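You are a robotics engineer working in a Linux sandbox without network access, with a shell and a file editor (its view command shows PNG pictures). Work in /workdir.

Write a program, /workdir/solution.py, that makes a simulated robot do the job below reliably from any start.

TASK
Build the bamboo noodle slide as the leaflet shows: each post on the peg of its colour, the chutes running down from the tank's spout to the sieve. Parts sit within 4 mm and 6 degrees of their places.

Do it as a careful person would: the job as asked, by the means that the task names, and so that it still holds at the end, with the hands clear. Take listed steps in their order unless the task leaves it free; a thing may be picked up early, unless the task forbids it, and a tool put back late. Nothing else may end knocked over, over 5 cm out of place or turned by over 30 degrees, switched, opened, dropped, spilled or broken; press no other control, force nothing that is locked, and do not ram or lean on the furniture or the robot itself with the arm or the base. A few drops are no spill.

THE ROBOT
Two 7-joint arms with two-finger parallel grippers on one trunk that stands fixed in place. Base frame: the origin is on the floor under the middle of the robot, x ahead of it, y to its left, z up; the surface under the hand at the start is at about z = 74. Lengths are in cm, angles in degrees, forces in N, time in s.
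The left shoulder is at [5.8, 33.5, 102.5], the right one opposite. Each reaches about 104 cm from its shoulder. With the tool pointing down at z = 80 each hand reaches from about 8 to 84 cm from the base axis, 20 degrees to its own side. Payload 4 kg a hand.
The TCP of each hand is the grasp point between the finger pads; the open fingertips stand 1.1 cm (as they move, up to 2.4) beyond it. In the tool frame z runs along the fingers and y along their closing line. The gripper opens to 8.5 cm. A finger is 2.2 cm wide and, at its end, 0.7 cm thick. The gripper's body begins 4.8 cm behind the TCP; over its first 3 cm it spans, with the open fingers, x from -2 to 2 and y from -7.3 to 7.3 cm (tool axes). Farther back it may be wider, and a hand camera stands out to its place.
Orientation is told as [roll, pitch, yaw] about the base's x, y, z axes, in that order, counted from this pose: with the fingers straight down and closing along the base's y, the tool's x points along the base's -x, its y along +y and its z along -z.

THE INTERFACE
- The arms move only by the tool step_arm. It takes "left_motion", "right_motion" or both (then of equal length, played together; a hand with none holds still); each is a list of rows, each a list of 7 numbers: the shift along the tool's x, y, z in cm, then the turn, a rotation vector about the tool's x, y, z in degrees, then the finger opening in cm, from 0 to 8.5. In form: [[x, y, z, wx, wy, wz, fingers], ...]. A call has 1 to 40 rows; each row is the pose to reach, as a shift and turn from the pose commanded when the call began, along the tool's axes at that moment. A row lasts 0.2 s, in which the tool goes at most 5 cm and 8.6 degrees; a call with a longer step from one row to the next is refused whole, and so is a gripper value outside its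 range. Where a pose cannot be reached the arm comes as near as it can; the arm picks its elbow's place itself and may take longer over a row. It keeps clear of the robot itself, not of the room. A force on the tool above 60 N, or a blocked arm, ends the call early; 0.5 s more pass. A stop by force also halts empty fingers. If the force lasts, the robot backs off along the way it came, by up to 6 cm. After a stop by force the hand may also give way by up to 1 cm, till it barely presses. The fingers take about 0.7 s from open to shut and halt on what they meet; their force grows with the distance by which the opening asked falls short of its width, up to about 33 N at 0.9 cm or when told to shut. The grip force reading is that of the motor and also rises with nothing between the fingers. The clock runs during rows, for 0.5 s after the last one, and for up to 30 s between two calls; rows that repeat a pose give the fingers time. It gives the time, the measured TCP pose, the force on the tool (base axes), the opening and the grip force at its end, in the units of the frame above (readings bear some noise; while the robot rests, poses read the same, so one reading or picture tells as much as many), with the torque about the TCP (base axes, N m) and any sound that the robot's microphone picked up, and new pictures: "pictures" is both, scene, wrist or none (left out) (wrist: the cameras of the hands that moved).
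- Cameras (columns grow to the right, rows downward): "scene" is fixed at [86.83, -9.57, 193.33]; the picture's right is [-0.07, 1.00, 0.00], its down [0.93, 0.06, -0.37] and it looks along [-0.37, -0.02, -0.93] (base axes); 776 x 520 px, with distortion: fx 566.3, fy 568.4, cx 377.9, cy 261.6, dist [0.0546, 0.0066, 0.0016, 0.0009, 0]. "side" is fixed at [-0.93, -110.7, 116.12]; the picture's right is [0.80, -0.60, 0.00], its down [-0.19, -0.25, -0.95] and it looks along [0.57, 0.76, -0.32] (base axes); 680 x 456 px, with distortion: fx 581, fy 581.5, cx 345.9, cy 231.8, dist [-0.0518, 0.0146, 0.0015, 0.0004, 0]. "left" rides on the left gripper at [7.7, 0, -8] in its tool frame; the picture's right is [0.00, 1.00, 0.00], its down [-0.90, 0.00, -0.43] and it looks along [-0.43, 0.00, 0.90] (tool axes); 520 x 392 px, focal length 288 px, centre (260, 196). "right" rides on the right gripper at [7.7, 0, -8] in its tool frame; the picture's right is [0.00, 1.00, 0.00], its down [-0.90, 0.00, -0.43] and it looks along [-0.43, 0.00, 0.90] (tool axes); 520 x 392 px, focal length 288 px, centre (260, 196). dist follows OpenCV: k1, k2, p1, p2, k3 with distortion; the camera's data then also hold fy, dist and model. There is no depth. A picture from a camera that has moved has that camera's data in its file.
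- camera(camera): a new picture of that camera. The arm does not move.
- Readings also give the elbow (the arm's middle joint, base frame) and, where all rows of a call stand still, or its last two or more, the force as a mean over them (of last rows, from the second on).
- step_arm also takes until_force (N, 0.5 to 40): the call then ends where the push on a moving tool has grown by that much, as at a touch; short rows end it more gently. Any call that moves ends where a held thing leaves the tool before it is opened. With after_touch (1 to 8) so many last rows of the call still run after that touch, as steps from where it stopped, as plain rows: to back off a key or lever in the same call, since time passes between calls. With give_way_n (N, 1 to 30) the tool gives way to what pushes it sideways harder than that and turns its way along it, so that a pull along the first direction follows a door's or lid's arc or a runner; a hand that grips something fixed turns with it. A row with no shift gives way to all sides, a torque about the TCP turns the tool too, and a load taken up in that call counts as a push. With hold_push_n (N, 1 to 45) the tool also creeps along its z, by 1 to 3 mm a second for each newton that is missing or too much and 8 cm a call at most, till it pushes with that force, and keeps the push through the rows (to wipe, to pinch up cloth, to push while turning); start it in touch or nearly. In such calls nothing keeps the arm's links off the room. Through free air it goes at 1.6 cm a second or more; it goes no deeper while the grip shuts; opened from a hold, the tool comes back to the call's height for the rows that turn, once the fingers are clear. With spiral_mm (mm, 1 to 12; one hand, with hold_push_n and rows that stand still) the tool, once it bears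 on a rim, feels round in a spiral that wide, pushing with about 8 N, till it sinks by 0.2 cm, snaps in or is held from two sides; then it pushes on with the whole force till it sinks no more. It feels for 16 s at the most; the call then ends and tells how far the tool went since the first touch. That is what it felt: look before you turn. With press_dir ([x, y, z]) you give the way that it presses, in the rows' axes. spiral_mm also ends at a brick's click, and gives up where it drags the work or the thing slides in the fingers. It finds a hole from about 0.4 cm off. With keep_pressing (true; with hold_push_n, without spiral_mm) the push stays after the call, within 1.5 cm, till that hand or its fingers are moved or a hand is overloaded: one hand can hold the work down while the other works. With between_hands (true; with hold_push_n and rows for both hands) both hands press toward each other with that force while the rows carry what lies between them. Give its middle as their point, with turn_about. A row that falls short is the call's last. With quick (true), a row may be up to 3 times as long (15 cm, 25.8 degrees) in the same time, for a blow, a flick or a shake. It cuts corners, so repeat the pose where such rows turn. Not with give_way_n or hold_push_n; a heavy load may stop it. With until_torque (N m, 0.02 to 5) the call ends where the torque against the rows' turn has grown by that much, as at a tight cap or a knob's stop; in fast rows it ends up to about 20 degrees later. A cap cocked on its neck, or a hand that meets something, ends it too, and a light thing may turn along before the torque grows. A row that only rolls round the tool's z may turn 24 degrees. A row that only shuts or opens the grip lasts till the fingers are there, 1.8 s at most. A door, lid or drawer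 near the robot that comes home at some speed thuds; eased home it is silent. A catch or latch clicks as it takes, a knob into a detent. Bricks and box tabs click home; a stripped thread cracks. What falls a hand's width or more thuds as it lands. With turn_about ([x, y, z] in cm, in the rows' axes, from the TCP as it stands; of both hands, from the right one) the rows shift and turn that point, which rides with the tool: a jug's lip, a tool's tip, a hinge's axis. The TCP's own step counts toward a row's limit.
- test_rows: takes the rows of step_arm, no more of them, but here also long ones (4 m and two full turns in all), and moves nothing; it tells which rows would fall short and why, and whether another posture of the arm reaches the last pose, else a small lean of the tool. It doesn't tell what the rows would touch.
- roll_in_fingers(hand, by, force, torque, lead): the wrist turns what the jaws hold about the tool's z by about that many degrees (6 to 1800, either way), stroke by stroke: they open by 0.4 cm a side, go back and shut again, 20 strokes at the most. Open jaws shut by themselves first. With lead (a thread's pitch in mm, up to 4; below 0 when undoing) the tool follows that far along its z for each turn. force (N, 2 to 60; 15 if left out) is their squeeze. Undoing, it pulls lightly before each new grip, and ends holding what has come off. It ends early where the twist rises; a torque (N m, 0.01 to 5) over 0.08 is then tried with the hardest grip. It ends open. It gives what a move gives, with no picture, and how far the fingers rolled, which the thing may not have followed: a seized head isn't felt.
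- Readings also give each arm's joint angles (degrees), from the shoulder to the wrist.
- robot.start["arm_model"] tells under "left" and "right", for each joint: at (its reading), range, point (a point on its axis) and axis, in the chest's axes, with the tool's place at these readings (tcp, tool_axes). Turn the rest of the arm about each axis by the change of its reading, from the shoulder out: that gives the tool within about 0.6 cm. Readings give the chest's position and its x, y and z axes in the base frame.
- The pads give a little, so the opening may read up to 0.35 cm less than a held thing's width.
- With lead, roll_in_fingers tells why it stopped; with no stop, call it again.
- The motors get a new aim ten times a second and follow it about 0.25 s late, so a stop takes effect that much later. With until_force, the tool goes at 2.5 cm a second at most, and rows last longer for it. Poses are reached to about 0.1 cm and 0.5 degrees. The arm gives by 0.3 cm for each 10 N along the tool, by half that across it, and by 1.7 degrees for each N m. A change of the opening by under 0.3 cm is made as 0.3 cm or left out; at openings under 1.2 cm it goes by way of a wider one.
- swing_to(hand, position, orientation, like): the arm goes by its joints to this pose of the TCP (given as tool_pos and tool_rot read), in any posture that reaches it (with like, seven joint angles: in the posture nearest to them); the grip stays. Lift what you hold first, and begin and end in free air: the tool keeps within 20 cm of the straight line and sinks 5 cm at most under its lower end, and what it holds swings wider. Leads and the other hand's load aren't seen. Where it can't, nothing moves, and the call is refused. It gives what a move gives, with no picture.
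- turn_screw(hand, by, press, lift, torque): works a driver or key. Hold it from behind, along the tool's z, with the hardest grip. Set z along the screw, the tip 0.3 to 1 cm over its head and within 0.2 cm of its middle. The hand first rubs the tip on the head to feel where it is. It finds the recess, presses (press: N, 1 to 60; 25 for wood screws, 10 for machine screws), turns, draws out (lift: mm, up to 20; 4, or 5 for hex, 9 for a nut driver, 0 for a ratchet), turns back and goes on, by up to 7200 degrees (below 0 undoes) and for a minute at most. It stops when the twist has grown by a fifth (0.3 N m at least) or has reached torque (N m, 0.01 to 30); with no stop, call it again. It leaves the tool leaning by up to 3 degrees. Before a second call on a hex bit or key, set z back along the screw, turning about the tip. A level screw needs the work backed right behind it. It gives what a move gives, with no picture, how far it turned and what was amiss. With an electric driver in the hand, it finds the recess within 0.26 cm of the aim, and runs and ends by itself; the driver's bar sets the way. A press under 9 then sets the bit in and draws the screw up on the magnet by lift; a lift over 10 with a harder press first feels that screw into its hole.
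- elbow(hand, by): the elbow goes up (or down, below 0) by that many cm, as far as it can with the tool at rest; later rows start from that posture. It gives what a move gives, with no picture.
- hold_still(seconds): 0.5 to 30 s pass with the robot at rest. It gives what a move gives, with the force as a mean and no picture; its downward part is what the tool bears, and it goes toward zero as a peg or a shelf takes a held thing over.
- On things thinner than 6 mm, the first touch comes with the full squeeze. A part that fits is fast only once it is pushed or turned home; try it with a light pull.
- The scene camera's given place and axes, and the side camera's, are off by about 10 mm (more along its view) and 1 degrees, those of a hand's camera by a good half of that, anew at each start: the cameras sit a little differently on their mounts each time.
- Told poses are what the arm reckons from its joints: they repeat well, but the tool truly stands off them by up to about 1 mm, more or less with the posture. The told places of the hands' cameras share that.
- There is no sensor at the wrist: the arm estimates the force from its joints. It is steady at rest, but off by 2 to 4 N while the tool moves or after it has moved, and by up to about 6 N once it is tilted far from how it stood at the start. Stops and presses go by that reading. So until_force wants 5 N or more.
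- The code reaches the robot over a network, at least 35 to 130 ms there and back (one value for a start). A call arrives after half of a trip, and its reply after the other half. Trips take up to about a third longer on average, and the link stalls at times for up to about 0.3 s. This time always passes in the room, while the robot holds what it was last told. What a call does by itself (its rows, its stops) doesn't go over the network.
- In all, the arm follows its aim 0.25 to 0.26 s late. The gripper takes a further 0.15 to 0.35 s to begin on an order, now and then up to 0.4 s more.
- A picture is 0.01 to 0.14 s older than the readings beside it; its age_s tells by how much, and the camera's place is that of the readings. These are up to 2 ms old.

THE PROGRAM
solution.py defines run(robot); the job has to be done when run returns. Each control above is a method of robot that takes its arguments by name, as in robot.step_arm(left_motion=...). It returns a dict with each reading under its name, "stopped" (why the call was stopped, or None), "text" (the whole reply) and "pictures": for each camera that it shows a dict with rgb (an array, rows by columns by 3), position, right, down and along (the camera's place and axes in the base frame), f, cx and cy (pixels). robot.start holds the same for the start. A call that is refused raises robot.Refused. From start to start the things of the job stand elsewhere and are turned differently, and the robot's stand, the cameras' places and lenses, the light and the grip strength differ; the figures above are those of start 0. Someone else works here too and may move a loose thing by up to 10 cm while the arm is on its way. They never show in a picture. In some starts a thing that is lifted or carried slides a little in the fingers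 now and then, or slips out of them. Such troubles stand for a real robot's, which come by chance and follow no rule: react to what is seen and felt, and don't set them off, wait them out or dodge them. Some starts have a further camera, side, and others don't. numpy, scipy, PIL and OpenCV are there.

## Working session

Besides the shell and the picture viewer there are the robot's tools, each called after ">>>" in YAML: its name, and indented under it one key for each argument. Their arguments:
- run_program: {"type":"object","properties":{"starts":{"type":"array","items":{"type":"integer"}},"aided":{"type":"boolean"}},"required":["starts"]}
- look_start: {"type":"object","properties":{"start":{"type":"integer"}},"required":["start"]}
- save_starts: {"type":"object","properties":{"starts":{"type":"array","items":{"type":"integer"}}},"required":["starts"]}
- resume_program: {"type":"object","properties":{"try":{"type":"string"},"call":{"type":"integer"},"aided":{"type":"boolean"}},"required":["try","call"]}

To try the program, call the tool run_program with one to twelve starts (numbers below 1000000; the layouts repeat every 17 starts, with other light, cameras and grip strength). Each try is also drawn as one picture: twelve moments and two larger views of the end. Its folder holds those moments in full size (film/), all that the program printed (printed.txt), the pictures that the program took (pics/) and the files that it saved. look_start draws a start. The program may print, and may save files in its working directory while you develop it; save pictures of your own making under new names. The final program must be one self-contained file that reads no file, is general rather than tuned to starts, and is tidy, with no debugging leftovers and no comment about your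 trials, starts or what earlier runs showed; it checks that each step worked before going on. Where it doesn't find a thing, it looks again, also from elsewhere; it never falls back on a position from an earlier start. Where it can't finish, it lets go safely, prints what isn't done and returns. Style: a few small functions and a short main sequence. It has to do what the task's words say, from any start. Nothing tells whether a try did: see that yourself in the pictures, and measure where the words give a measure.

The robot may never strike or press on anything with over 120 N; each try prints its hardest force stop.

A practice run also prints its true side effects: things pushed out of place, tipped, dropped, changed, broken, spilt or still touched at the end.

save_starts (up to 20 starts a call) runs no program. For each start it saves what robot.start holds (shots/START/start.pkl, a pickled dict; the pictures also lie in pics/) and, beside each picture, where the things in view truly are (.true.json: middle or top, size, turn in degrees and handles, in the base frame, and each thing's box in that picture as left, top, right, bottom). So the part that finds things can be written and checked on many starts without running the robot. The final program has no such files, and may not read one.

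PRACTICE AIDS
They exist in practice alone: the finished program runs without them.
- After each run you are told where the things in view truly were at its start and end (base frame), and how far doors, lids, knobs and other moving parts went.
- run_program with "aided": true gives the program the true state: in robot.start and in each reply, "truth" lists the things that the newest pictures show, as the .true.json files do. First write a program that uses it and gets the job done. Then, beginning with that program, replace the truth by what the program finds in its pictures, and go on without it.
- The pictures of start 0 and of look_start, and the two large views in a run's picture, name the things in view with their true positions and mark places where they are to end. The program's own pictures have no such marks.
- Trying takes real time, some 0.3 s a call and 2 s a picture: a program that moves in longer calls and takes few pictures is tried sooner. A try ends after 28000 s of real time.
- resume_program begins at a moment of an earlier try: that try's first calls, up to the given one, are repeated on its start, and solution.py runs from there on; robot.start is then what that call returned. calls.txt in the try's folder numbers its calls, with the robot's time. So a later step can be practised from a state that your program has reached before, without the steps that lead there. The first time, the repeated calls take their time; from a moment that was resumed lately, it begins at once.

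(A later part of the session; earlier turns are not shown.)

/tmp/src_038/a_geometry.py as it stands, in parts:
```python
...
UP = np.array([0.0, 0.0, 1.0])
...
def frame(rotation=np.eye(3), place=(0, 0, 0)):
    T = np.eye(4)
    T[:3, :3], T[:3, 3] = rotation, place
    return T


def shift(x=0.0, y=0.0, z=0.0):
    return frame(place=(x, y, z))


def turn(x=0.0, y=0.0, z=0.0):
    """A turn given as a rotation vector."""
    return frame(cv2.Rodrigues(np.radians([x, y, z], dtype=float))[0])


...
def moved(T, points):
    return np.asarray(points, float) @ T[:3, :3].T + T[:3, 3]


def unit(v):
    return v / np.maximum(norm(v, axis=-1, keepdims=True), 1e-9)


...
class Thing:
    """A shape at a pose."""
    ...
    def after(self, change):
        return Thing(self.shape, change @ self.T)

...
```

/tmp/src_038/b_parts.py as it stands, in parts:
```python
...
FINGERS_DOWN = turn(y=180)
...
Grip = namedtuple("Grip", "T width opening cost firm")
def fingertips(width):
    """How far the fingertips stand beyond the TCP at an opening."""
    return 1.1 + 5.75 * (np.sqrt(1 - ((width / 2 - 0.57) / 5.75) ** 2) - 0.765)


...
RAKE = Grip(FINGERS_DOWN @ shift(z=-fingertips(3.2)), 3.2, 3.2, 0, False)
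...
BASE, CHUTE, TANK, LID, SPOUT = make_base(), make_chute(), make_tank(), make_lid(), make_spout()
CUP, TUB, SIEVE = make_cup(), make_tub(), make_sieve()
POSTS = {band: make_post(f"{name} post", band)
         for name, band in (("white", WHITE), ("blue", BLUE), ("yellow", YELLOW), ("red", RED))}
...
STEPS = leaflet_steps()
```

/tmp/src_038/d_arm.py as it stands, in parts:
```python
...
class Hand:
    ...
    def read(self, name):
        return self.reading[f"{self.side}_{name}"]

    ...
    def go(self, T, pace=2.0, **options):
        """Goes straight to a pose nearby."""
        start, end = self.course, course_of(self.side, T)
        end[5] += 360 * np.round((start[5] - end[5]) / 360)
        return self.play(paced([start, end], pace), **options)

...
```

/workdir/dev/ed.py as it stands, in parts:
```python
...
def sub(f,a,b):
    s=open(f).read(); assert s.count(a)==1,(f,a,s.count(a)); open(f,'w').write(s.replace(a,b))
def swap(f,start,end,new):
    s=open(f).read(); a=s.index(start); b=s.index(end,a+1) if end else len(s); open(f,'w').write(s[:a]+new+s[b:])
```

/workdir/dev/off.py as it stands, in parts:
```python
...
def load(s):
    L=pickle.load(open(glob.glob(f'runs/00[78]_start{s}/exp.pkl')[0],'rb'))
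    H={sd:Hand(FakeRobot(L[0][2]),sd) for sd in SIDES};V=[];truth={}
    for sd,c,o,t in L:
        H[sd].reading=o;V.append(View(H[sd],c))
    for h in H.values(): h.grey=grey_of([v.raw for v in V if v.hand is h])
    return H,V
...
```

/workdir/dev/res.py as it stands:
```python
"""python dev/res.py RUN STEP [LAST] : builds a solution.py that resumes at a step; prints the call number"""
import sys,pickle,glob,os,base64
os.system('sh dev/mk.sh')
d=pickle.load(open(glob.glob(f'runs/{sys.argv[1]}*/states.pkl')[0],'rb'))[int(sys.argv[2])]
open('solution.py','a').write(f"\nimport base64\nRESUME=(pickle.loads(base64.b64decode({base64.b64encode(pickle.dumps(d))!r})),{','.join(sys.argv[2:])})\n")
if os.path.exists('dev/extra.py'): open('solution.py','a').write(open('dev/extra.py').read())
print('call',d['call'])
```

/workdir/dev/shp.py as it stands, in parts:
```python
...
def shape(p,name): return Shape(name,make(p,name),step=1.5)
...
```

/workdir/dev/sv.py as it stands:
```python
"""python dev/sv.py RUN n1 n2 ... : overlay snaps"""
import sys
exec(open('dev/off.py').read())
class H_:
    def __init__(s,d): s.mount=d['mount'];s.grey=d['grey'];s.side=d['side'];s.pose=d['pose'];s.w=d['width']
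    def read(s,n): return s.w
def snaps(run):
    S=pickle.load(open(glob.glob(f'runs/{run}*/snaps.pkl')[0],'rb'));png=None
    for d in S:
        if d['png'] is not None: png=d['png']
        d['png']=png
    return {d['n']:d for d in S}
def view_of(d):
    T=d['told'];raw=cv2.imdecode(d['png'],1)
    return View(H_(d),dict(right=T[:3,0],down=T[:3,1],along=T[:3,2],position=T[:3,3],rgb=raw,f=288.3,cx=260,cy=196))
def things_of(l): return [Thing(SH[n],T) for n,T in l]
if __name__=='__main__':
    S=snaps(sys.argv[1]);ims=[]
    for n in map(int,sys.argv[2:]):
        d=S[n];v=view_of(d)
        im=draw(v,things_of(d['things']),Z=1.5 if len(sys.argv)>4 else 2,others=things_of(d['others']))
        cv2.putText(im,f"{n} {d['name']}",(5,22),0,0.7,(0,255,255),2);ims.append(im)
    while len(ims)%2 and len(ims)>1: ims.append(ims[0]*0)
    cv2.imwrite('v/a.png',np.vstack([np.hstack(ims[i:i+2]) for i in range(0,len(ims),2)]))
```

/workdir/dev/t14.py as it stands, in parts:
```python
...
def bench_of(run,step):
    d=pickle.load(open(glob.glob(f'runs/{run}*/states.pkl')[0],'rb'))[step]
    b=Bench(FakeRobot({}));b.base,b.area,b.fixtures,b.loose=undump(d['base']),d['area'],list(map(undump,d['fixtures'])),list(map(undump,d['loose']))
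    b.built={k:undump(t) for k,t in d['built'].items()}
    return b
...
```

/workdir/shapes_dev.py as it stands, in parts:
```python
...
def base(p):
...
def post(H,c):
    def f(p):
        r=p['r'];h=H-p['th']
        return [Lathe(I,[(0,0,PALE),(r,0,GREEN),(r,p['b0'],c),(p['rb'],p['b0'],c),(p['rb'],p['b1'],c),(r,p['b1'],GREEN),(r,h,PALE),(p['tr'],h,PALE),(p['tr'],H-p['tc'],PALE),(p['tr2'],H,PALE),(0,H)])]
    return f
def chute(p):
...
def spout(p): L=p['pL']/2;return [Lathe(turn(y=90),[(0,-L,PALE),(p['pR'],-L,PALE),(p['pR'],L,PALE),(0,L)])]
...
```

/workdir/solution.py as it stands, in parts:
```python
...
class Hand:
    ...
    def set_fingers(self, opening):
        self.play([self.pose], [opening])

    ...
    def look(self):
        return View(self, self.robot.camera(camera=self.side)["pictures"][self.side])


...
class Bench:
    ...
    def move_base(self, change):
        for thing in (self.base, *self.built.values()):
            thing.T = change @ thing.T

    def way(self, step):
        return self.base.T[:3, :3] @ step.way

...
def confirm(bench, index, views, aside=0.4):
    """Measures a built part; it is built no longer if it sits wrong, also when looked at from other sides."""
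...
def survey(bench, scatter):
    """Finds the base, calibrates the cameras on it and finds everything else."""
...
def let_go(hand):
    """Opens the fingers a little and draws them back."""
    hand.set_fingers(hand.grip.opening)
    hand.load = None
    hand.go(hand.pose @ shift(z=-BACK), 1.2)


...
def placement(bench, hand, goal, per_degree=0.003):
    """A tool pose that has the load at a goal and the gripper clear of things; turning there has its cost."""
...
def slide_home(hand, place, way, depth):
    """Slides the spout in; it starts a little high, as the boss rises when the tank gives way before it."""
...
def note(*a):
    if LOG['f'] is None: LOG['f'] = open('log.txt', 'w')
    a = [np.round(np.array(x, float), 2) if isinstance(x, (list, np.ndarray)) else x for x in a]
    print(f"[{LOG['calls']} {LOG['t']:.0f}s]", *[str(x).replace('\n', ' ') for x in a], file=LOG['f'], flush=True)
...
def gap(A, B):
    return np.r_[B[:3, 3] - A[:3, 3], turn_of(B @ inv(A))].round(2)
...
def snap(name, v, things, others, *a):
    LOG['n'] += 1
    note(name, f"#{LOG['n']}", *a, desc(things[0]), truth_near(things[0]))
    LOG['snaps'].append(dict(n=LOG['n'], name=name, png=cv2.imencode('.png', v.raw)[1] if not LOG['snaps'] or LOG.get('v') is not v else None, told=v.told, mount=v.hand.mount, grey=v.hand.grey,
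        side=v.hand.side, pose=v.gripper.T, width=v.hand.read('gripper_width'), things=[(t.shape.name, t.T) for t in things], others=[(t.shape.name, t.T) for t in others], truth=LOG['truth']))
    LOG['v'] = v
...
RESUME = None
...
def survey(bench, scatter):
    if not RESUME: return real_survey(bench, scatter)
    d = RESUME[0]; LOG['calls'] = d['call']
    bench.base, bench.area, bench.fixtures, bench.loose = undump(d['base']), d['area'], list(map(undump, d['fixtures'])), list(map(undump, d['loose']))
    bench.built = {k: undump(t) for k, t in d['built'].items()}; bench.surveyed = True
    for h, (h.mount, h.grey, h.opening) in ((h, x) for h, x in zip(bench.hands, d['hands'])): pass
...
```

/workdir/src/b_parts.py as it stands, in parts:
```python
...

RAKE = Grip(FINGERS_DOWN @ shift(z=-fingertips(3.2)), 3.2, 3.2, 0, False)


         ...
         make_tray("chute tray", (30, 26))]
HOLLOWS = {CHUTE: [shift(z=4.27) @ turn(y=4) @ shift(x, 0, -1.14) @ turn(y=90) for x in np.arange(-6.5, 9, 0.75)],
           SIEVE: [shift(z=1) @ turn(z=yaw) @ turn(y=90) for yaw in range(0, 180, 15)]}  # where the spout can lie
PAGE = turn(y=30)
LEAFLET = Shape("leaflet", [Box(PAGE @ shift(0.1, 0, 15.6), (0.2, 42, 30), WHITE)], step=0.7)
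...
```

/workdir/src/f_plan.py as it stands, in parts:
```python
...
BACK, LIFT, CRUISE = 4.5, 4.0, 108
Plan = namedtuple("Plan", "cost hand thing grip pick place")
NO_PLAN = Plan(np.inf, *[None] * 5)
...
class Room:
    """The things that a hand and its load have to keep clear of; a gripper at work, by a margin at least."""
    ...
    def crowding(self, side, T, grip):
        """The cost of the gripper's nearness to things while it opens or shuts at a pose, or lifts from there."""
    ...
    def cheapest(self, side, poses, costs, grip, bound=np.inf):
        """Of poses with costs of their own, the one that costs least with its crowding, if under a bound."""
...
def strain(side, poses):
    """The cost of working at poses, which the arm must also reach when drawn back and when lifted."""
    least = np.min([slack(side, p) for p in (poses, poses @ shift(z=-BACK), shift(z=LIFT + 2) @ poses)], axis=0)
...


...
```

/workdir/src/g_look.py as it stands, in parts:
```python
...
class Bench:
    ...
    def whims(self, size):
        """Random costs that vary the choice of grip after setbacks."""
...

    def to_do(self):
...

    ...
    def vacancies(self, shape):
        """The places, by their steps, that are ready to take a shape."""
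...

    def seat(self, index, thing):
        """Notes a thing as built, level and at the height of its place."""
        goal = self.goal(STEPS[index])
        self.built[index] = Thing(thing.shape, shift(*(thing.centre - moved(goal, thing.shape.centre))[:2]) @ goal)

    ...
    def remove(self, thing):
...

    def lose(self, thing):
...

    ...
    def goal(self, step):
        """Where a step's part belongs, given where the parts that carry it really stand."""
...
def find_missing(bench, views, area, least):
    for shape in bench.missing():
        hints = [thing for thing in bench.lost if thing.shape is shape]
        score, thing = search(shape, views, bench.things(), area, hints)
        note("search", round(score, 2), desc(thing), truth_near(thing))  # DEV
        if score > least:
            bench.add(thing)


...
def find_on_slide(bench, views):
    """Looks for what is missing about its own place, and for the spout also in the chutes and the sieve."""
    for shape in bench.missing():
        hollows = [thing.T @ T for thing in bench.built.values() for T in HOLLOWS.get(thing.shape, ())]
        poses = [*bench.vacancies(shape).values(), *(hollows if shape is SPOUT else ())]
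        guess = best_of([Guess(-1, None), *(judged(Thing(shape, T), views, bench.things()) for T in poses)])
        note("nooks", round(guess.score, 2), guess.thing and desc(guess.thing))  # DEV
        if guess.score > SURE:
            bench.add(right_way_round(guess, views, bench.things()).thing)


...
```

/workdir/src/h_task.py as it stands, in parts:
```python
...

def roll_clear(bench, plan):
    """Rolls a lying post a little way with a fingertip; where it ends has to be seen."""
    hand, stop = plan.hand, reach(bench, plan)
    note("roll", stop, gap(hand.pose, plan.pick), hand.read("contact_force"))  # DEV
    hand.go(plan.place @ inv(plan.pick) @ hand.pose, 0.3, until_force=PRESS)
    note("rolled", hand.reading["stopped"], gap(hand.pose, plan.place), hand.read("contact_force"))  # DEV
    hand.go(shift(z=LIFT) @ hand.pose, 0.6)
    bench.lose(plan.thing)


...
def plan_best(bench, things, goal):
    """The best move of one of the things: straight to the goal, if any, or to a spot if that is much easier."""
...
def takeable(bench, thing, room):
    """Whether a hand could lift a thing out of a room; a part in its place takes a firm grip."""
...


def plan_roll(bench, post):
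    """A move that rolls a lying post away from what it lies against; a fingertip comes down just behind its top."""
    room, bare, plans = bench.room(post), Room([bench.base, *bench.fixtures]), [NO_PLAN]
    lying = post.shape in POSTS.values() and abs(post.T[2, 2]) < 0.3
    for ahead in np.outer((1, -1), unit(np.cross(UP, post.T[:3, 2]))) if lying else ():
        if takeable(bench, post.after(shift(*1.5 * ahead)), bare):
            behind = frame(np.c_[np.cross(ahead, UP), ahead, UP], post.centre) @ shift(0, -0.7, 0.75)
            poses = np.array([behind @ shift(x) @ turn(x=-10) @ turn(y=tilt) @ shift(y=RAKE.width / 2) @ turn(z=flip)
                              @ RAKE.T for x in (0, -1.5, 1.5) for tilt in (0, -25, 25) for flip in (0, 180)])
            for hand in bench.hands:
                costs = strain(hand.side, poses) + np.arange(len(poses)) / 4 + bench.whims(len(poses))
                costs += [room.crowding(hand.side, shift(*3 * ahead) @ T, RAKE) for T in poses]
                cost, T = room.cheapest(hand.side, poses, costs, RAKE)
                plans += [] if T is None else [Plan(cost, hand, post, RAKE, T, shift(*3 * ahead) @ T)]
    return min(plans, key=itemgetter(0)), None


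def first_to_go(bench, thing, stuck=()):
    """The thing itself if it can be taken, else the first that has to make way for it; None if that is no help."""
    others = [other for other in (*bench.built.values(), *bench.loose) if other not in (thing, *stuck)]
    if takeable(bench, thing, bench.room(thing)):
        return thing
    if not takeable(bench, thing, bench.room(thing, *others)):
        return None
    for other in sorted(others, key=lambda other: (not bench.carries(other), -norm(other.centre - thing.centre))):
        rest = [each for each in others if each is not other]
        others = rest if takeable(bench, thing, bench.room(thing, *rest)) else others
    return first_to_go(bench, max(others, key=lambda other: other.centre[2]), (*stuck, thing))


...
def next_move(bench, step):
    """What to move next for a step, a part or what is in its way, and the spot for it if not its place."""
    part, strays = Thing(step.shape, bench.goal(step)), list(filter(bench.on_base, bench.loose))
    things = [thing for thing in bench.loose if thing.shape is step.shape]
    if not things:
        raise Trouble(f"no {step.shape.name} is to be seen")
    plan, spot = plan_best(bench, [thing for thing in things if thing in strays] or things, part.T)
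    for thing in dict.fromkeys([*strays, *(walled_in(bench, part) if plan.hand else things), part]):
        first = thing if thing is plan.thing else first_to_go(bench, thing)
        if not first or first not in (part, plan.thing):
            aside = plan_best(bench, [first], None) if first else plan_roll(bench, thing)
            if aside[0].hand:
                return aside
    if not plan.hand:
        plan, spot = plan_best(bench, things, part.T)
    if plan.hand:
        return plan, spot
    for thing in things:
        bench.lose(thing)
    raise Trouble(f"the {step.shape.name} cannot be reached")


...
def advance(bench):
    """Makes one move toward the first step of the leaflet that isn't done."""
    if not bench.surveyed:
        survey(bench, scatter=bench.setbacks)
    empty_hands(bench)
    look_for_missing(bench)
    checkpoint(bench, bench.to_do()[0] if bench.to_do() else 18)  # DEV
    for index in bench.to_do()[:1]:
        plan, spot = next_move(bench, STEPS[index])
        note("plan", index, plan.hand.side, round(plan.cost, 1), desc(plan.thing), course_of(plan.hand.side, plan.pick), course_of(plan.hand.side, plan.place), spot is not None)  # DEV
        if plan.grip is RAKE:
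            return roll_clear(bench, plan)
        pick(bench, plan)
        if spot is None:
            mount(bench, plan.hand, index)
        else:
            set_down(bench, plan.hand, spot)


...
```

View /workdir/v/a.png

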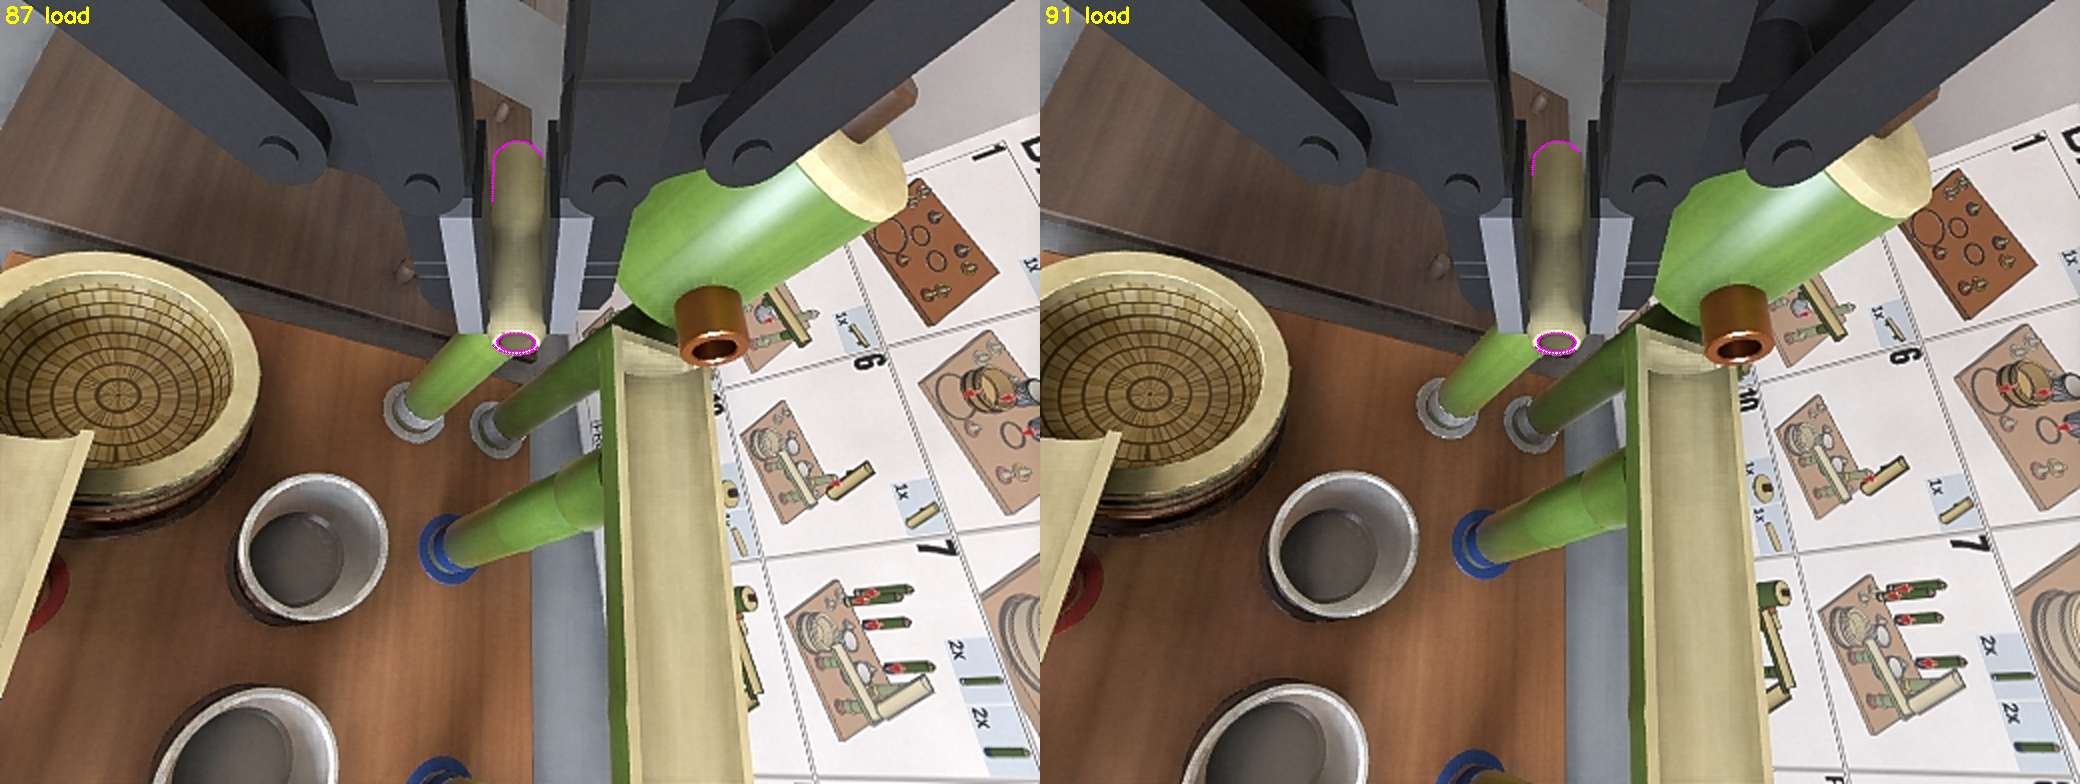

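```bash
cd /workdir && cp -r src /tmp/src_040 && cat dev/ed.py && cat > /tmp/e1.py <<'EOF'
exec(open('dev/ed.py').read())
sub(B, '''RAKE = Grip(FINGERS_DOWN @ shift(z=-fingertips(3.2)), 3.2, 3.2, 0, False)
''', '''RAKE, POKE = (Grip(FINGERS_DOWN @ shift(z=-fingertips(width)), width, width, 0, False) for width in (3.2, 0))
''')
sub(B, '''HOLLOWS = {CHUTE: [shift(z=4.27) @ turn(y=4) @ shift(x, 0, -1.14) @ turn(y=90) for x in np.arange(-6.5, 9, 0.75)],
           SIEVE: [shift(z=1) @ turn(z=yaw) @ turn(y=90) for yaw in range(0, 180, 15)]}  # where the spout can lie
''', '''BED = shift(z=4.27) @ turn(y=4) @ shift(z=-1.14)  # the middle of a spout that lies halfway down a chute
HOLLOWS = {CHUTE: [BED @ shift(x) @ turn(y=90) for x in np.arange(-6.5, 9, 0.75)],
           SIEVE: [shift(z=1) @ turn(z=yaw) @ turn(y=90) for yaw in range(0, 180, 15)]}
''')
swap(H, 'def plan_roll(', 'def first_to_go(', '''def plan_nudge(bench, thing, grip, poses, way):
    """The best move that shifts a thing along a way with the fingertips, from one of the poses."""
    room, plans = bench.room(thing), [NO_PLAN]
    for hand in bench.hands:
        costs = strain(hand.side, poses) + np.arange(len(poses)) / 4 + bench.whims(len(poses))
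        costs += [room.crowding(hand.side, shift(*way) @ T, grip) for T in poses]
        cost, T = room.cheapest(hand.side, poses, costs, grip)
        plans += [] if T is None else [Plan(cost, hand, thing, grip, T, shift(*way) @ T)]
    return min(plans, key=itemgetter(0))


def plan_roll(bench, post):
    """A move that rolls a lying post away from what it lies against; a fingertip comes down just behind its top."""
    bare, plans = Room([bench.base, *bench.fixtures]), [NO_PLAN]
    lying = post.shape in POSTS.values() and abs(post.T[2, 2]) < 0.3
    for ahead in np.outer((1, -1), unit(np.cross(UP, post.T[:3, 2]))) if lying else ():
        if takeable(bench, post.after(shift(*1.5 * ahead)), bare):
            behind = frame(np.c_[np.cross(ahead, UP), ahead, UP], post.centre) @ shift(0, -0.7, 0.75)
            poses = np.array([behind @ shift(x) @ turn(x=-10) @ turn(y=tilt) @ shift(y=RAKE.width / 2) @ turn(z=flip)
                              @ RAKE.T for x in (0, -1.5, 1.5) for tilt in (0, -25, 25) for flip in (0, 180)])
            plans.append(plan_nudge(bench, post, RAKE, poses, 3 * ahead))
    return min(plans, key=itemgetter(0))


def plan_drag(bench, spout):
    """A move that draws a spout from the head of a chute to its middle, with the shut fingers bearing on it."""
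    for bed in [chute.T @ BED for chute in bench.built.values() if chute.shape is CHUTE and spout.shape is SPOUT]:
        x, *aside = moved(inv(bed), spout.centre)
        if -9 < x < -1 and norm(aside) < 0.7 and not takeable(bench, spout, bench.room(spout)):
            poses = np.array([bed @ shift(x + down, 0, 0.4) @ turn(z=flip) @ POKE.T
                              for flip in (180, 0) for down in (1, 2, 0)])
            return plan_nudge(bench, spout, POKE, poses, (1 - x) * bed[:3, 0])
    return NO_PLAN


''')
sub(H, '''        first = thing if thing is plan.thing else first_to_go(bench, thing)
        if not first or first not in (part, plan.thing):
            aside = plan_best(bench, [first], None) if first else plan_roll(bench, thing)
            if aside[0].hand:
                return aside
''', '''        first, drag = thing if thing is plan.thing else first_to_go(bench, thing), plan_drag(bench, thing)
        if drag.hand:
            return drag, None
        if not first or first not in (part, plan.thing):
            aside = plan_best(bench, [first], None) if first else (plan_roll(bench, thing), None)
            if aside[0].hand:
                return aside
''')
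sub(H, '''def roll_clear(bench, plan):
    """Rolls a lying post a little way with a fingertip; where it ends has to be seen."""
''', '''def nudge(bench, plan):
    """Shifts a lying thing a little way with the fingertips; where it ends has to be seen."""
''')
sub(H, '''    hand.go(shift(z=LIFT) @ hand.pose, 0.6)
    bench.lose(plan.thing)
''', '''    hand.go(shift(z=LIFT) @ hand.pose, 0.6)
    bench.lose(plan.thing)
''')
sub(H, '''        if plan.grip is RAKE:
            return roll_clear(bench, plan)
''', '''        if plan.grip is RAKE or plan.grip is POKE:
            return nudge(bench, plan)
''')
sub(G, '''    def seat(self, index, thing):''', '''    def hollows(self, shape):
        """The poses in which a shape may have come to lie inside the built parts."""
        return [thing.T @ T for thing in self.built.values() for T in HOLLOWS.get(thing.shape, ()) if shape is SPOUT]

    def seat(self, index, thing):''')
sub(G, '''        hints = [thing for thing in bench.lost if thing.shape is shape]
''', '''        hints = [thing for thing in bench.lost if thing.shape is shape] + [Thing(shape, T) for T in bench.hollows(shape)]
''')
sub(G, '''        hollows = [thing.T @ T for thing in bench.built.values() for T in HOLLOWS.get(thing.shape, ())]
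        poses = [*bench.vacancies(shape).values(), *(hollows if shape is SPOUT else ())]
''', '''        poses = [*bench.vacancies(shape).values(), *bench.hollows(shape)]
''')
EOF
python /tmp/e1.py && grep -n "nudged\b" src/* | head -3; grep -n "def fit" -A48 src/c_sight.py; grep -n "class Shape" -A50 src/a_geometry.py
```

```text
A,B,C,D,E,F,G,H=['src/'+n for n in 'a_geometry.py b_parts.py c_sight.py d_arm.py e_bench.py f_plan.py g_look.py h_task.py'.split()]
def sub(f,a,b):
    s=open(f).read(); assert s.count(a)==1,(f,a,s.count(a)); open(f,'w').write(s.replace(a,b))
def swap(f,start,end,new):
    s=open(f).read(); a=s.index(start); b=s.index(end,a+1) if end else len(s); open(f,'w').write(s[:a]+new+s[b:])
src/a_geometry.py:61:def nudged(T, step, about=(0, 0, 0)):
src/e_bench.py:114:            T = nudged(T, np.r_[0, 0, 0, unit(np.cross(up, UP)) * angle(up, UP)], thing.shape.centre)
src/g_look.py:104:        return nudged(goal, np.r_[offset, 0, 0, 0, yaw], moved(inv(goal), meant.mean(0)))
180:def fit(things, views, others, spread, axes=None):
181-    """The motion that lays the things' edges on those in the views, and the share of edges that then match.
182-
183-    The spread says how far the things may be off, along and about the axes (the room's, at their centre).
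184-    """
185-    axes = shift(*things[0].centre) if axes is None else axes
186-    spread, total, change, match = np.array(spread, float), np.zeros(6), SAME, 0.0
187-    for stage in range(3):
188-        if stage < 2:
189-            placed, drawn = [thing.after(change) for thing in things], change
190-            lines = [outline(view, shown, others) for view in views if (shown := list(filter(view.faces, placed)))]
191-            lines = [line for line in lines if len(line.points) > 5]
192-            if sum(len(line.points) for line in lines) < 15:
193-                return SAME, 0.0
194-        here = change @ axes
195-        found = [evidence_of(line, change @ inv(drawn), here, spread * (1, 0.2, 0)[stage]) for line in lines]
196-        gain, offsets, likeness, worth = (np.concatenate(column) for column in zip(*found))
197-        step, blur = np.zeros(6), (2.5, 1.5, 0.8)[stage]
198-        if stage == 0:
199-            few = slice(None, None, len(gain) // 300 + 1)
200-            blur = max(1.5, 0.35 * np.median(norm(gain * spread, axis=1)))
201-            scores = agreement(gain[few], offsets[few], likeness[few], TRIALS * spread, blur).max(2) @ worth[few]
202-            step = TRIALS[np.argmax(scores * (1 - 0.01 * (TRIALS ** 2).sum(1)))] * spread
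203-        for blur in np.geomspace(blur, 0.8, 8):
204-            fits = agreement(gain, offsets, likeness, step, blur) + 1e-9
205-            target = (fits * offsets).sum(1) / fits.sum(1)
206-            weight = worth * fits.sum(1) / (fits.sum(1) + 0.15) / max(blur, 1.5) ** 2
207-            step = np.linalg.solve((gain.T * weight) @ gain + np.diag(spread ** -2),
208-                                   gain.T @ (weight * target) - total / spread ** 2)
209-        total += step
210-        change = here @ shift(*step[:3]) @ turn(*step[3:]) @ inv(axes)
211-        match = np.average(agreement(gain, offsets, likeness, step, 1.0).max(1), weights=worth)
212-    return change, match
213-
214-
215-def colour_match(thing, views, others):
216-    """How well the pixels that a thing should cover have its colours; small patches count almost as large ones."""
217-    sums, counts = np.full(FACE, 1.5), np.full(FACE, 4.0)
218-    for view in filter(lambda view: view.faces(thing), views):
219-        spots = view.project(thing.skin[::len(thing.shape.skin) // 400 + 1])[0]
220-        spots = 0.92 * spots + 0.08 * spots.mean(0)
221-        spots = spots[view.inside(spots)]
222-        _, paint, owner = view.cast([thing, *others], spots)
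223-        paint, spots = paint[owner == 0] % FACE, spots[owner == 0]
224-        sums += np.bincount(paint, np.sqrt(view.chance(paint, spots)), FACE)
225-        counts += np.bincount(paint, minlength=FACE)
226-    return np.average((sums / counts)[thing.shape.paints], weights=counts[thing.shape.paints] ** 0.25)
227-
228-
163:class Shape:
164-    """Solids joined rigidly; it rests at certain tilts, spins change nothing and lookalike moves change little."""
165-
166-    def __init__(self, name, solids, rests=((0, 0),), spins=(SAME,), grips=(), lookalikes=(), step=0.4):
167-        self.name, self.solids, self.spins, self.grips = name, solids, np.array(spins), grips
168-        self.lookalikes, self.paints = lookalikes, list({p % FACE for s in solids for p in s.paints} - {BLACK})
169-        self.skin = np.vstack([moved(s.T, s.skin(step)) for s in solids])
170-        self.centre = (self.skin.min(0) + self.skin.max(0)) / 2
171-        self.radius = norm(self.skin - self.centre, axis=1).max() + 0.1
172-        self.rests = [self.grounded(turn(*tilt)) for tilt in rests]
173-        self.is_round = len(spins) > 2
174-
175-    def grounded(self, T):
176-        """The pose T moved so that the shape stands on the origin."""
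177-        return shift(*-moved(T, self.centre)[:2], -moved(T, self.skin)[:, 2].min()) @ T
178-
179-
180-class Thing:
181-    """A shape at a pose."""
182-
183-    def __init__(self, shape, T):
184-        self.shape, self.T = shape, T
185-
186-    @property
187-    def centre(self):
188-        return moved(self.T, self.shape.centre)
189-
190-    @property
191-    def skin(self):
192-        return moved(self.T, self.shape.skin)
193-
194-    def after(self, change):
195-        return Thing(self.shape, change @ self.T)
196-
197-    def edges(self, eye, step):
198-        points, along, own_eye = [], [], moved(inv(self.T), eye)
199-        for solid in self.shape.solids:
200-            T = self.T @ solid.T
201-            own_points, own_along = solid.edges(moved(solid.back, own_eye), step)
202-            points.append(moved(T, own_points))
203-            along.append(own_along @ T[:3, :3].T)
204-        return np.vstack(points), np.vstack(along)
205-
206-
207-def passing(eye, rays, ball):
208-    """Which rays pass through the ball that holds a shape or solid."""
209-    to = ball.centre - eye
210-    return np.flatnonzero(to @ to - (rays @ to) ** 2 < ball.radius ** 2)
211-
212-
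213-def cast(things, eye, rays):
```

```bash
cd /workdir && sed -i 's/plan_nudge/plan_push/g; s/def nudge(/def push(/; s/return nudge(/return push(/' src/h_task.py && sed -n 1,45p dev/t45.py && cat dev/off.py && cat dev/mk.sh
```

```text
"""offline: simulate the whole chain of moves from a state until all is built"""
exec(open('dev/t14.py').read().split("if __name__")[0])
def whole(b,until=18,limit=30,verbose=True):
    out=[]
    while b.to_do() and b.to_do()[0]<until and len(out)<limit:
        t0=time.time();idx=b.to_do()[0]
        try: plan,spot=next_move(b,STEPS[idx])
        except Trouble as e:
            out.append(f'FAIL{idx}({time.time()-t0:.0f}s)');b.loose+=b.lost;b.lost=[];b.setbacks+=2
            if b.setbacks>2: return False,out
            continue
        b.setbacks=0
        if verbose: print(idx,f'{time.time()-t0:.1f}s',plan.hand.side,round(plan.cost,1),desc(plan.thing),course_of(plan.hand.side,plan.pick),course_of(plan.hand.side,plan.place),plan.grip.width,round(plan.grip.opening,2),spot is not None,flush=True)
        b.remove(plan.thing);nm=plan.thing.shape.name[:3]
        if spot is None: b.built[idx]=Thing(STEPS[idx].shape,b.goal(STEPS[idx]));out.append(f'{idx}')
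        else: b.loose.append(Thing(plan.thing.shape,plan.place@inv(plan.pick)@plan.thing.T));out.append(f'{nm}{plan.hand.side[0]}{plan.cost:.0f}/{angle(plan.pick[:3,2],-UP):.0f}>{angle(plan.place[:3,2],-UP):.0f}({time.time()-t0:.0f}s)')
    return len(out)<limit,out
def posed(shape,rest,centre,yaw):
    T=turn(z=yaw)@shape.rests[rest];return Thing(shape,shift(*(centre-moved(T,shape.centre)))@T)
if __name__=='__main__':
    k=sys.argv[1]
    if k=='a':
        b=bench_of('030_start47',11);sh=STEPS[11].shape;b.loose=[t for t in b.loose if t.shape is not sh]
        b.loose.append(posed(sh,1,np.array([72.29,2.3,75.21]),87.4));print(whole(b,12))
    if k=='b': print(whole(bench_of('030_start54',14)))
    if k=='c':
        b=bench_of('030_start54',8);c=[t for t in bench_of('030_start54',14).loose if t.shape is CHUTE]
        b.remove(min((t for t in b.loose if t.shape is CHUTE),key=lambda t:t.centre[0]));b.loose+=c;print(whole(b,10))
    if k=='d': print(whole(bench_of(sys.argv[2],0)))
    if k=='e':
        b=bench_of('038_start68',0);b.loose=[t for t in b.loose if t.shape is not TUB]+[Thing(TUB,shift(0,.45,.1)@b.goal(STEPS[0]))];b.setbacks=1;print(whole(b,2))
import pickle,glob,sys,time,os
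for f in sorted(glob.glob('src/[a-h]_*.py')): exec(compile(open(f).read(),f,'exec'))
from mont import mont
np.set_printoptions(precision=2,suppress=True,linewidth=170)
class FakeRobot:
    def __init__(s,st): s.start=st
def load(s):
    L=pickle.load(open(glob.glob(f'runs/00[78]_start{s}/exp.pkl')[0],'rb'))
    H={sd:Hand(FakeRobot(L[0][2]),sd) for sd in SIDES};V=[];truth={}
    for sd,c,o,t in L:
        H[sd].reading=o;V.append(View(H[sd],c))
    for h in H.values(): h.grey=grey_of([v.raw for v in V if v.hand is h])
    return H,V
NAMES={'noodle slide base':BASE,'bamboo chute':CHUTE,'bamboo water tank':TANK,'cane spout':SPOUT,'tank lid':LID,'striped dipping cup':CUP,**{f'{n}-banded bamboo post':POSTS[b] for n,b in(('red',RED),('yellow',YELLOW),('blue',BLUE),('white',WHITE))}}
def truth_of(s):
    import json
    T={}
    for f in glob.glob(f'shots/{s}/pics/*.true.json'):
        for t in json.load(open(f))['things']: T[(t['name'],*t['centre'])]=t
    return list(T.values())
def draw(v,things,Z=2,others=(),base=None):
    im=cv2.resize(v.raw[:,:,::-1] if base is None else base,None,fx=Z,fy=Z,interpolation=cv2.INTER_CUBIC)
    for t in things:
        if v.faces(t):
            l=outline(v,[t],[o for o in [*things,*others] if o is not t])
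            for u in v.project(l.points)[0]: cv2.circle(im,tuple(((u+.5)*Z-.5).round().astype(int)),1 if Z>1.5 else 0,(255,0,255),-1)
    return im[::-1,::-1].copy()
PAL=np.array([(255,0,255),(0,200,0),(150,230,255),(60,140,190),(0,100,255),(0,40,140),(50,60,90),(0,0,255),(0,255,255),(255,0,0),(255,255,255),(130,130,130),(0,0,0)],'u1')
def paints(v): return PAL[v.odds[:13].argmax(0)][::-1,::-1].copy()
def loadcal(s):
    H,V=load(s);bT,m=pickle.load(open(f'dev/cal{s}.pkl','rb'))
    for k in H:H[k].mount=m[k]
    return H,V,Thing(BASE,bT)
def desc(t):
    z=t.T[:3,2];return f'{t.shape.name:12s} {t.centre.round(1)} yaw {heading(t.T[:3,0]):.0f} tilt {angle(z,UP):.0f}'
SH={x.name:x for x in [BASE,LEAFLET,*KIT,*TRAYS]}
def found(s): return [Thing(SH[n],T) for n,T in pickle.load(open(f'dev/found{s}.pkl','rb'))]
def crop(v,th,others,size=300,R=None,show=True,paint=False):
    u,d=v.project(th.centre);r=(R or th.shape.radius*1.15)*v.focal/d;k=size/2/r
    M=np.array([[-k,0,size/2+k*u[0]],[0,-k,size/2+k*u[1]]])
    im=cv2.warpAffine(PAL[v.odds[:13].argmax(0)] if paint else v.raw[:,:,::-1],M,(size,size),flags=cv2.INTER_NEAREST if paint else cv2.INTER_CUBIC)
    if show:
        for p in v.project(outline(v,[th],others).points)[0]: cv2.circle(im,tuple((M@np.r_[p,1]).round().astype(int)),1,(255,0,255),-1)
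    return im
def bestviews(V,th,others,n):
    return sorted([v for v in V if v.faces(th) and v.inside(v.project(th.centre)[0],25)],key=lambda v:-len(outline(v,[th],others).points))[:n]
cd /workdir; if [ "$1" = final ]; then cat src/*.py | grep -v '# DEV$' > solution.py; else cat src/*.py dev/tail.py > solution.py; fi; python -c "import solution"; wc -l solution.py
```

```bash
cd /workdir && cat > dev/t60.py <<'EOF'
"""offline: spout lying in a chute"""
exec(open('dev/t45.py').read().split("if __name__")[0])
def chain(b):
    out=[]
    while b.to_do() and len(out)<12:
        idx=b.to_do()[0]
        try: plan,spot=next_move(b,STEPS[idx])
        except Trouble as e:
            out.append('F');b.loose+=b.lost;b.lost=[];b.setbacks+=2
            if b.setbacks>2: return 'FAIL'+','.join(out)
            continue
        b.setbacks=0;b.remove(plan.thing)
        if spot is None and plan.grip is not POKE: b.built[idx]=Thing(STEPS[idx].shape,b.goal(STEPS[idx]));out.append(f'{idx}')
        else: b.loose.append(Thing(plan.thing.shape,plan.place@inv(plan.pick)@plan.thing.T));out.append('drag' if plan.grip is POKE else plan.thing.shape.name[:3])
    return ','.join(out)
for run in sys.argv[3:]:
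    for k in eval(sys.argv[1]):
        res=[]
        for x in eval(sys.argv[2]):
            b=bench_of(run,17);b.loose=[Thing(SPOUT,b.built[k].T@BED@shift(x)@turn(y=90))];t0=time.time()
            res.append(f'{x}:{chain(b)}({time.time()-t0:.0f}s)')
        print(run,k,*res,flush=True)
EOF
export OMP_NUM_THREADS=1 OPENBLAS_NUM_THREADS=1
(timeout 550 python dev/t60.py "[14,9,8]" "[-6.4,-5.2,-3,-0.9,3,7]" 040_start74 040_start70 > /tmp/a.txt 2>&1 &) ; timeout 550 python dev/t60.py "[14]" "[-5.2]" 040_start69 040_start71 040_start72 040_start73 040_start75 040_start76 040_start77 040_start78 040_start79 040_start80 038_start64 038_start65 038_start66 038_start67 038_start68; cat /tmp/a.txt
```

```text
Traceback (most recent call last):
  File "/workdir/dev/t60.py", line 2, in <module>
    exec(open('dev/t45.py').read().split("if __name__")[0])
    ~~~~^^^^^^^^^^^^^^^^^^^^^^^^^^^^^^^^^^^^^^^^^^^^^^^^^^^
  File "<string>", line 2
    exec(open('dev/t14.py').read().split("
                                         ^
SyntaxError: unterminated string literal (detected at line 2)Traceback (most recent call last):
  File "/workdir/dev/t60.py", line 2, in <module>
    exec(open('dev/t45.py').read().split("if __name__")[0])
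    ~~~~^^^^^^^^^^^^^^^^^^^^^^^^^^^^^^^^^^^^^^^^^^^^^^^^^^^
  File "<string>", line 2
    exec(open('dev/t14.py').read().split("
                                         ^
SyntaxError: unterminated string literal (detected at line 2)
```

```bash
cd /workdir && sed -i "2s/.*/exec(open('dev\/t14.py').read().split('if __name__')[0])/" dev/t60.py
export OMP_NUM_THREADS=1 OPENBLAS_NUM_THREADS=1
(timeout 550 python dev/t60.py "[14,9,8]" "[-6.4,-5.2,-3,-0.9,3,7]" 040_start74 040_start70 > /tmp/a.txt 2>&1 &) ; timeout 550 python dev/t60.py "[14]" "[-5.2]" 040_start69 040_start71 040_start72 040_start73 040_start75 040_start76 040_start77 040_start78 040_start79 040_start80 038_start64 038_start65 038_start66 038_start67 038_start68; cat /tmp/a.txt
```

```text
040_start69 14 -5.2:drag,spo,17(12s)
040_start71 14 -5.2:drag,spo,17(10s)
040_start72 14 -5.2:drag,spo,17(9s)
040_start73 14 -5.2:drag,spo,17(7s)
040_start75 14 -5.2:drag,spo,17(9s)
040_start76 14 -5.2:drag,spo,17(8s)
040_start77 14 -5.2:drag,spo,17(10s)
040_start78 14 -5.2:drag,spo,17(17s)
040_start79 14 -5.2:drag,spo,17(9s)
040_start80 14 -5.2:drag,spo,17(16s)
038_start64 14 -5.2:drag,spo,17(17s)
038_start65 14 -5.2:drag,spo,17(15s)
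038_start66 14 -5.2:drag,spo,17(15s)
038_start67 14 -5.2:drag,spo,17(11s)
038_start68 14 -5.2:drag,spo,17(12s)
040_start74 14 -6.4:drag,spo,17(5s) -5.2:drag,spo,17(9s) -3:drag,spo,17(10s) -0.9:spo,17(3s) 3:spo,17(2s) 7:spo,17(2s)
040_start74 9 -6.4:lid,tan,chu,drag,spo,14,15,16,17(29s) -5.2:drag,spo,17(13s) -3:drag,spo,17(23s) -0.9:F,spo,17(38s) 3:spo,17(10s) 7:spo,17(8s)
```

```bash
cd /workdir && cat > dev/stage74.py <<'EOF'
"""python dev/stage74.py MODE"""
import sys,os,pickle,base64
os.system('python dev/res.py 040_start74 17')
S={d['n']:d for d in pickle.load(open('runs/040_start74/snaps.pkl','rb'))}
D=dict(load=S[91]['things'][0][1],pose=S[91]['pose'],site=S[92]['things'],tank=S[93]['things'][0][1])
open('solution.py','a').write(f"""
MODE={sys.argv[1]!r}
D=pickle.loads(base64.b64decode({base64.b64encode(pickle.dumps(D))!r}))
RESUME[0]['call']=297
real_advance = advance
STAGED = []
def advance(bench):
    if not STAGED:
        STAGED.append(1)
        survey(bench, 0)
        bench.loose = []
        bench.move_base(D['site'][0][1] @ inv(bench.base.T))
        bench.built[15].T = D['tank']
        hand = bench.hands[1]; hand.opening = 0; bench.hands[0].opening = 8.5
        hand.load = Thing(SPOUT, inv(D['pose']) @ D['load']); hand.grip = next(g for g in SPOUT.grips if abs(g.opening - 2.1) < 0.01)
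        step = STEPS[17]; way = bench.way(step)
        place = placement(bench, hand, bench.goal(step), per_degree=1)
        note('hover', gap(hand.pose, shift(*-way * 2.7) @ place))
        snap('hover', hand.look(), [hand.carried, bench.built[15]], [])
        if MODE == 'drop':
            hand.go(shift(*-way * 1.4) @ place, 0.3)
        else:
            note('home', slide_home(hand, place, way, step.depth))
        snap('back', hand.look(), [hand.carried, bench.built[15]], [])
        bench.built[17] = Thing(step.shape, bench.goal(step))
        if MODE == 'slow':
            hand.set_fingers(hand.grip.opening)
            hand.load = None
            for k in range(6):
                snap('open', hand.look(), [bench.built[17], bench.built[15]], [], hand.read('contact_force'))
                hand.go(hand.pose @ shift(z=-0.75), 1.2)
        else:
            let_go(hand)
        note('STAGED')
        return confirm(bench, 17, [hand.look()], aside=0.3)
    return real_advance(bench)
""")
EOF
python dev/stage74.py same; python -c "import solution"
```

```text
2075 solution.py
call 283
```

>>> resume_program:
  try: "040_start74"
  call: 297

```text
start 74: the program ran to its end; ended at 777 s after 19 calls; force stops 0; side effects: none; picture: runs/041_start74/film.png
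truly, at the start (base frame, cm): noodle slide base middle [46.6, -23.3, 75.7], turned -90.0 degrees; red-banded bamboo post middle [47.5, -2.7, 77.3], turned 106.0 degrees; red-banded bamboo post middle [33.0, 22.4, 75.2], turned -3.0 degrees; yellow-banded bamboo post middle [51.0, 4.2, 79.2], turned -90.0 degrees; yellow-banded bamboo post middle [74.9, 17.2, 78.4], turned -128.0 degrees; blue-banded bamboo post middle [51.0, 10.4, 81.1], turned -90.0 degrees; blue-banded bamboo post middle [57.8, 10.4, 81.1], turned -90.0 degrees; white-banded bamboo post middle [51.0, 16.6, 82.8], turned -90.0 degrees; white-banded bamboo post middle [57.8, 16.6, 82.8], turned -90.0 degrees; bamboo chute middle [46.9, -55.1, 77.2], turned 92.0 degrees; bamboo chute middle [53.7, -54.8, 77.2], turned 92.0 degrees; bamboo chute middle [60.5, -54.6, 77.2], turned -88.0 degrees; bamboo water tank middle [39.5, 21.9, 78.5], turned -4.0 degrees; cane spout middle [63.5, 23.6, 74.6], turned 13.0 degrees; tank lid middle [55.0, 25.6, 75.3], turned 148.0 degrees; striped dipping cup middle [40.7, 2.6, 77.1], turned 171.0 degrees
truly, at the end (base frame, cm): noodle slide base middle [46.6, -23.3, 75.7], turned -90.0 degrees; red-banded bamboo post middle [37.4, -32.4, 78.1], turned 120.0 degrees; red-banded bamboo post middle [37.5, -21.4, 78.1], turned -134.0 degrees; yellow-banded bamboo post middle [53.0, -33.9, 80.0], turned -90.0 degrees; yellow-banded bamboo post middle [42.0, -33.8, 80.0], turned 172.0 degrees; blue-banded bamboo post middle [54.8, -18.4, 81.9], turned -90.0 degrees; blue-banded bamboo post middle [54.8, -29.3, 81.9], turned 75.0 degrees; white-banded bamboo post middle [52.3, -11.2, 83.6], turned -90.0 degrees; white-banded bamboo post middle [57.5, -11.2,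 83.6], turned -90.0 degrees; bamboo chute middle [37.4, -27.0, 82.0], turned 90.0 degrees; bamboo chute middle [47.5, -33.9, 85.8], turned 180.0 degrees; bamboo chute middle [54.8, -23.9, 89.6], turned -90.0 degrees; bamboo water tank middle [54.9, -12.0, 94.6], turned -90.0 degrees; cane spout middle [54.9, -16.7, 93.9], turned -90.0 degrees; tank lid middle [54.9, -11.2, 99.2], turned 89.0 degrees; striped dipping cup middle [47.2, -19.6, 77.9], turned 168.0 degrees
The slide is built.
```

```bash
cd /workdir; cut -c1-200 runs/041_start74/log.txt; python dev/sv.py 041_start74 1 2 3 4
```

```text
[297 0s] hover [-0.   -0.    0.11  0.09 -0.14 -0.13]
[298 0s] hover #1 spout [ 55.   -19.21  93.91] yaw -0.8 tilt 89.9 
[300 735s] slide #2 0.1 1.55 [ 1.2 -1.9  0.8] [-0.04  0.09  0.14 -0.19  0.14  0.13] spout [ 54.97 -16.42  94.15] yaw -1.0 tilt 89.8 
[301 736s] home True
[302 736s] back #3 spout [ 55.07 -16.41  94.08] yaw -1.0 tilt 90.0 
[304 738s] STAGED
[305 738s] placed #4 17 0.46 [-0.14 -0.16 -0.    0.   -0.   -0.38] [-0.14 -0.16 -0.  ] spout [ 54.88 -16.66  94.02] yaw 61.3 tilt 90.0 
[306 745s] travel left [ 42.  62. 108.] None [ 0.01 -0.04  0.05 -0.    0.1  -0.1 ] [-21.9  21.5  26.4  75.3  -9.5  85.4  47.4]
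[307 748s] travel right [ 52.07 -25.14 107.24] None [ 0.09 -0.1   0.05 -0.1  -0.28 -0.2 ] [  1.2  20.2 -14.2  77.7   6.9  80.  -35.4]
[309 751s] travel right [ 49.55 -18.2  107.24] None [-0.02  0.04 -0.03  0.27  0.07  0.11] [ -5.3  22.  -33.8  78.2  10.4  80.4  32.1]
[311 757s] travel right [ 43.8  -28.15 107.24] None [-0.01  0.05  0.11 -0.07  0.27 -0.31] [   9.9   11.3    0.7   89.2    2.7   81.5 -129.3]
[314 767s] travel right [ 31.86 -17.79 109.55] None [ 0.   -0.05 -0.03 -0.13 -0.06  0.08] [ 21.8  -6.4 -16.9 104.2   8.9  75.5 119.4]
[315 767s] placed #5 1 0.53 [-0.01 -0.06 -0.   -0.    0.   -0.  ] [-0.05 -0.04 -0.  ] cup [ 47.14 -19.69  77.88] yaw -90.1 tilt 0.0 
[315 767s] placed #6 2 0.54 [-0.04 -0.02 -0.    0.   -0.   -0.  ] [-0.07 -0.05 -0.  ] cup [ 46.11 -27.5   77.88] yaw -90.1 tilt 0.0 
[315 767s] placed #7 3 0.68 [ 0.05 -0.01  0.    0.   -0.   -0.  ] [0.08 0.   0.  ] sieve [ 39.09 -14.17  78.95] yaw -90.1 tilt 0.0 
[315 767s] placed #8 8 0.63 [ 0.   -0.02 -0.    0.   -0.    0.05] [-0.    0.04 -0.  ] chute [ 37.4  -27.    82.07] yaw 89.9 tilt 0.0 
[315 767s] placed #9 9 0.66 [ 0.01  0.02 -0.   -0.   -0.    0.05] [ 0.02  0.04 -0.  ] chute [ 47.47 -33.92  85.87] yaw 179.8 tilt 0.0 
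[315 767s] placed #10 14 0.66 [ 0.    0.05 -0.   -0.   -0.    0.2 ] [-0.02  0.02 -0.  ] chute [ 54.78 -23.96  89.67] yaw -89.8 tilt 0.0 
[315 767s] placed #11 16 0.67 [ 0.01 -0.01  0.   -0.   -0.   -0.  ] [-0.1  -0.04  0.  ] lid [ 54.86 -11.22  99.29] yaw -90.1 tilt 0.0 
[315 767s] placed #12 17 0.51 [ 0.11  0.15 -0.14  2.72 -0.03  0.23] [-0.03 -0.01 -0.14] spout [ 54.85 -16.79  93.88] yaw 89.5 tilt 92.7 
[316 777s] travel right [ 42. -62. 108.] None [ 0.01 -0.01  0.01 -0.    0.2  -0.1 ] [-23.3  21.2  24.2  75.3  -8.7  85.2  46.8]
[316 777s] cpu 4.780455469
```

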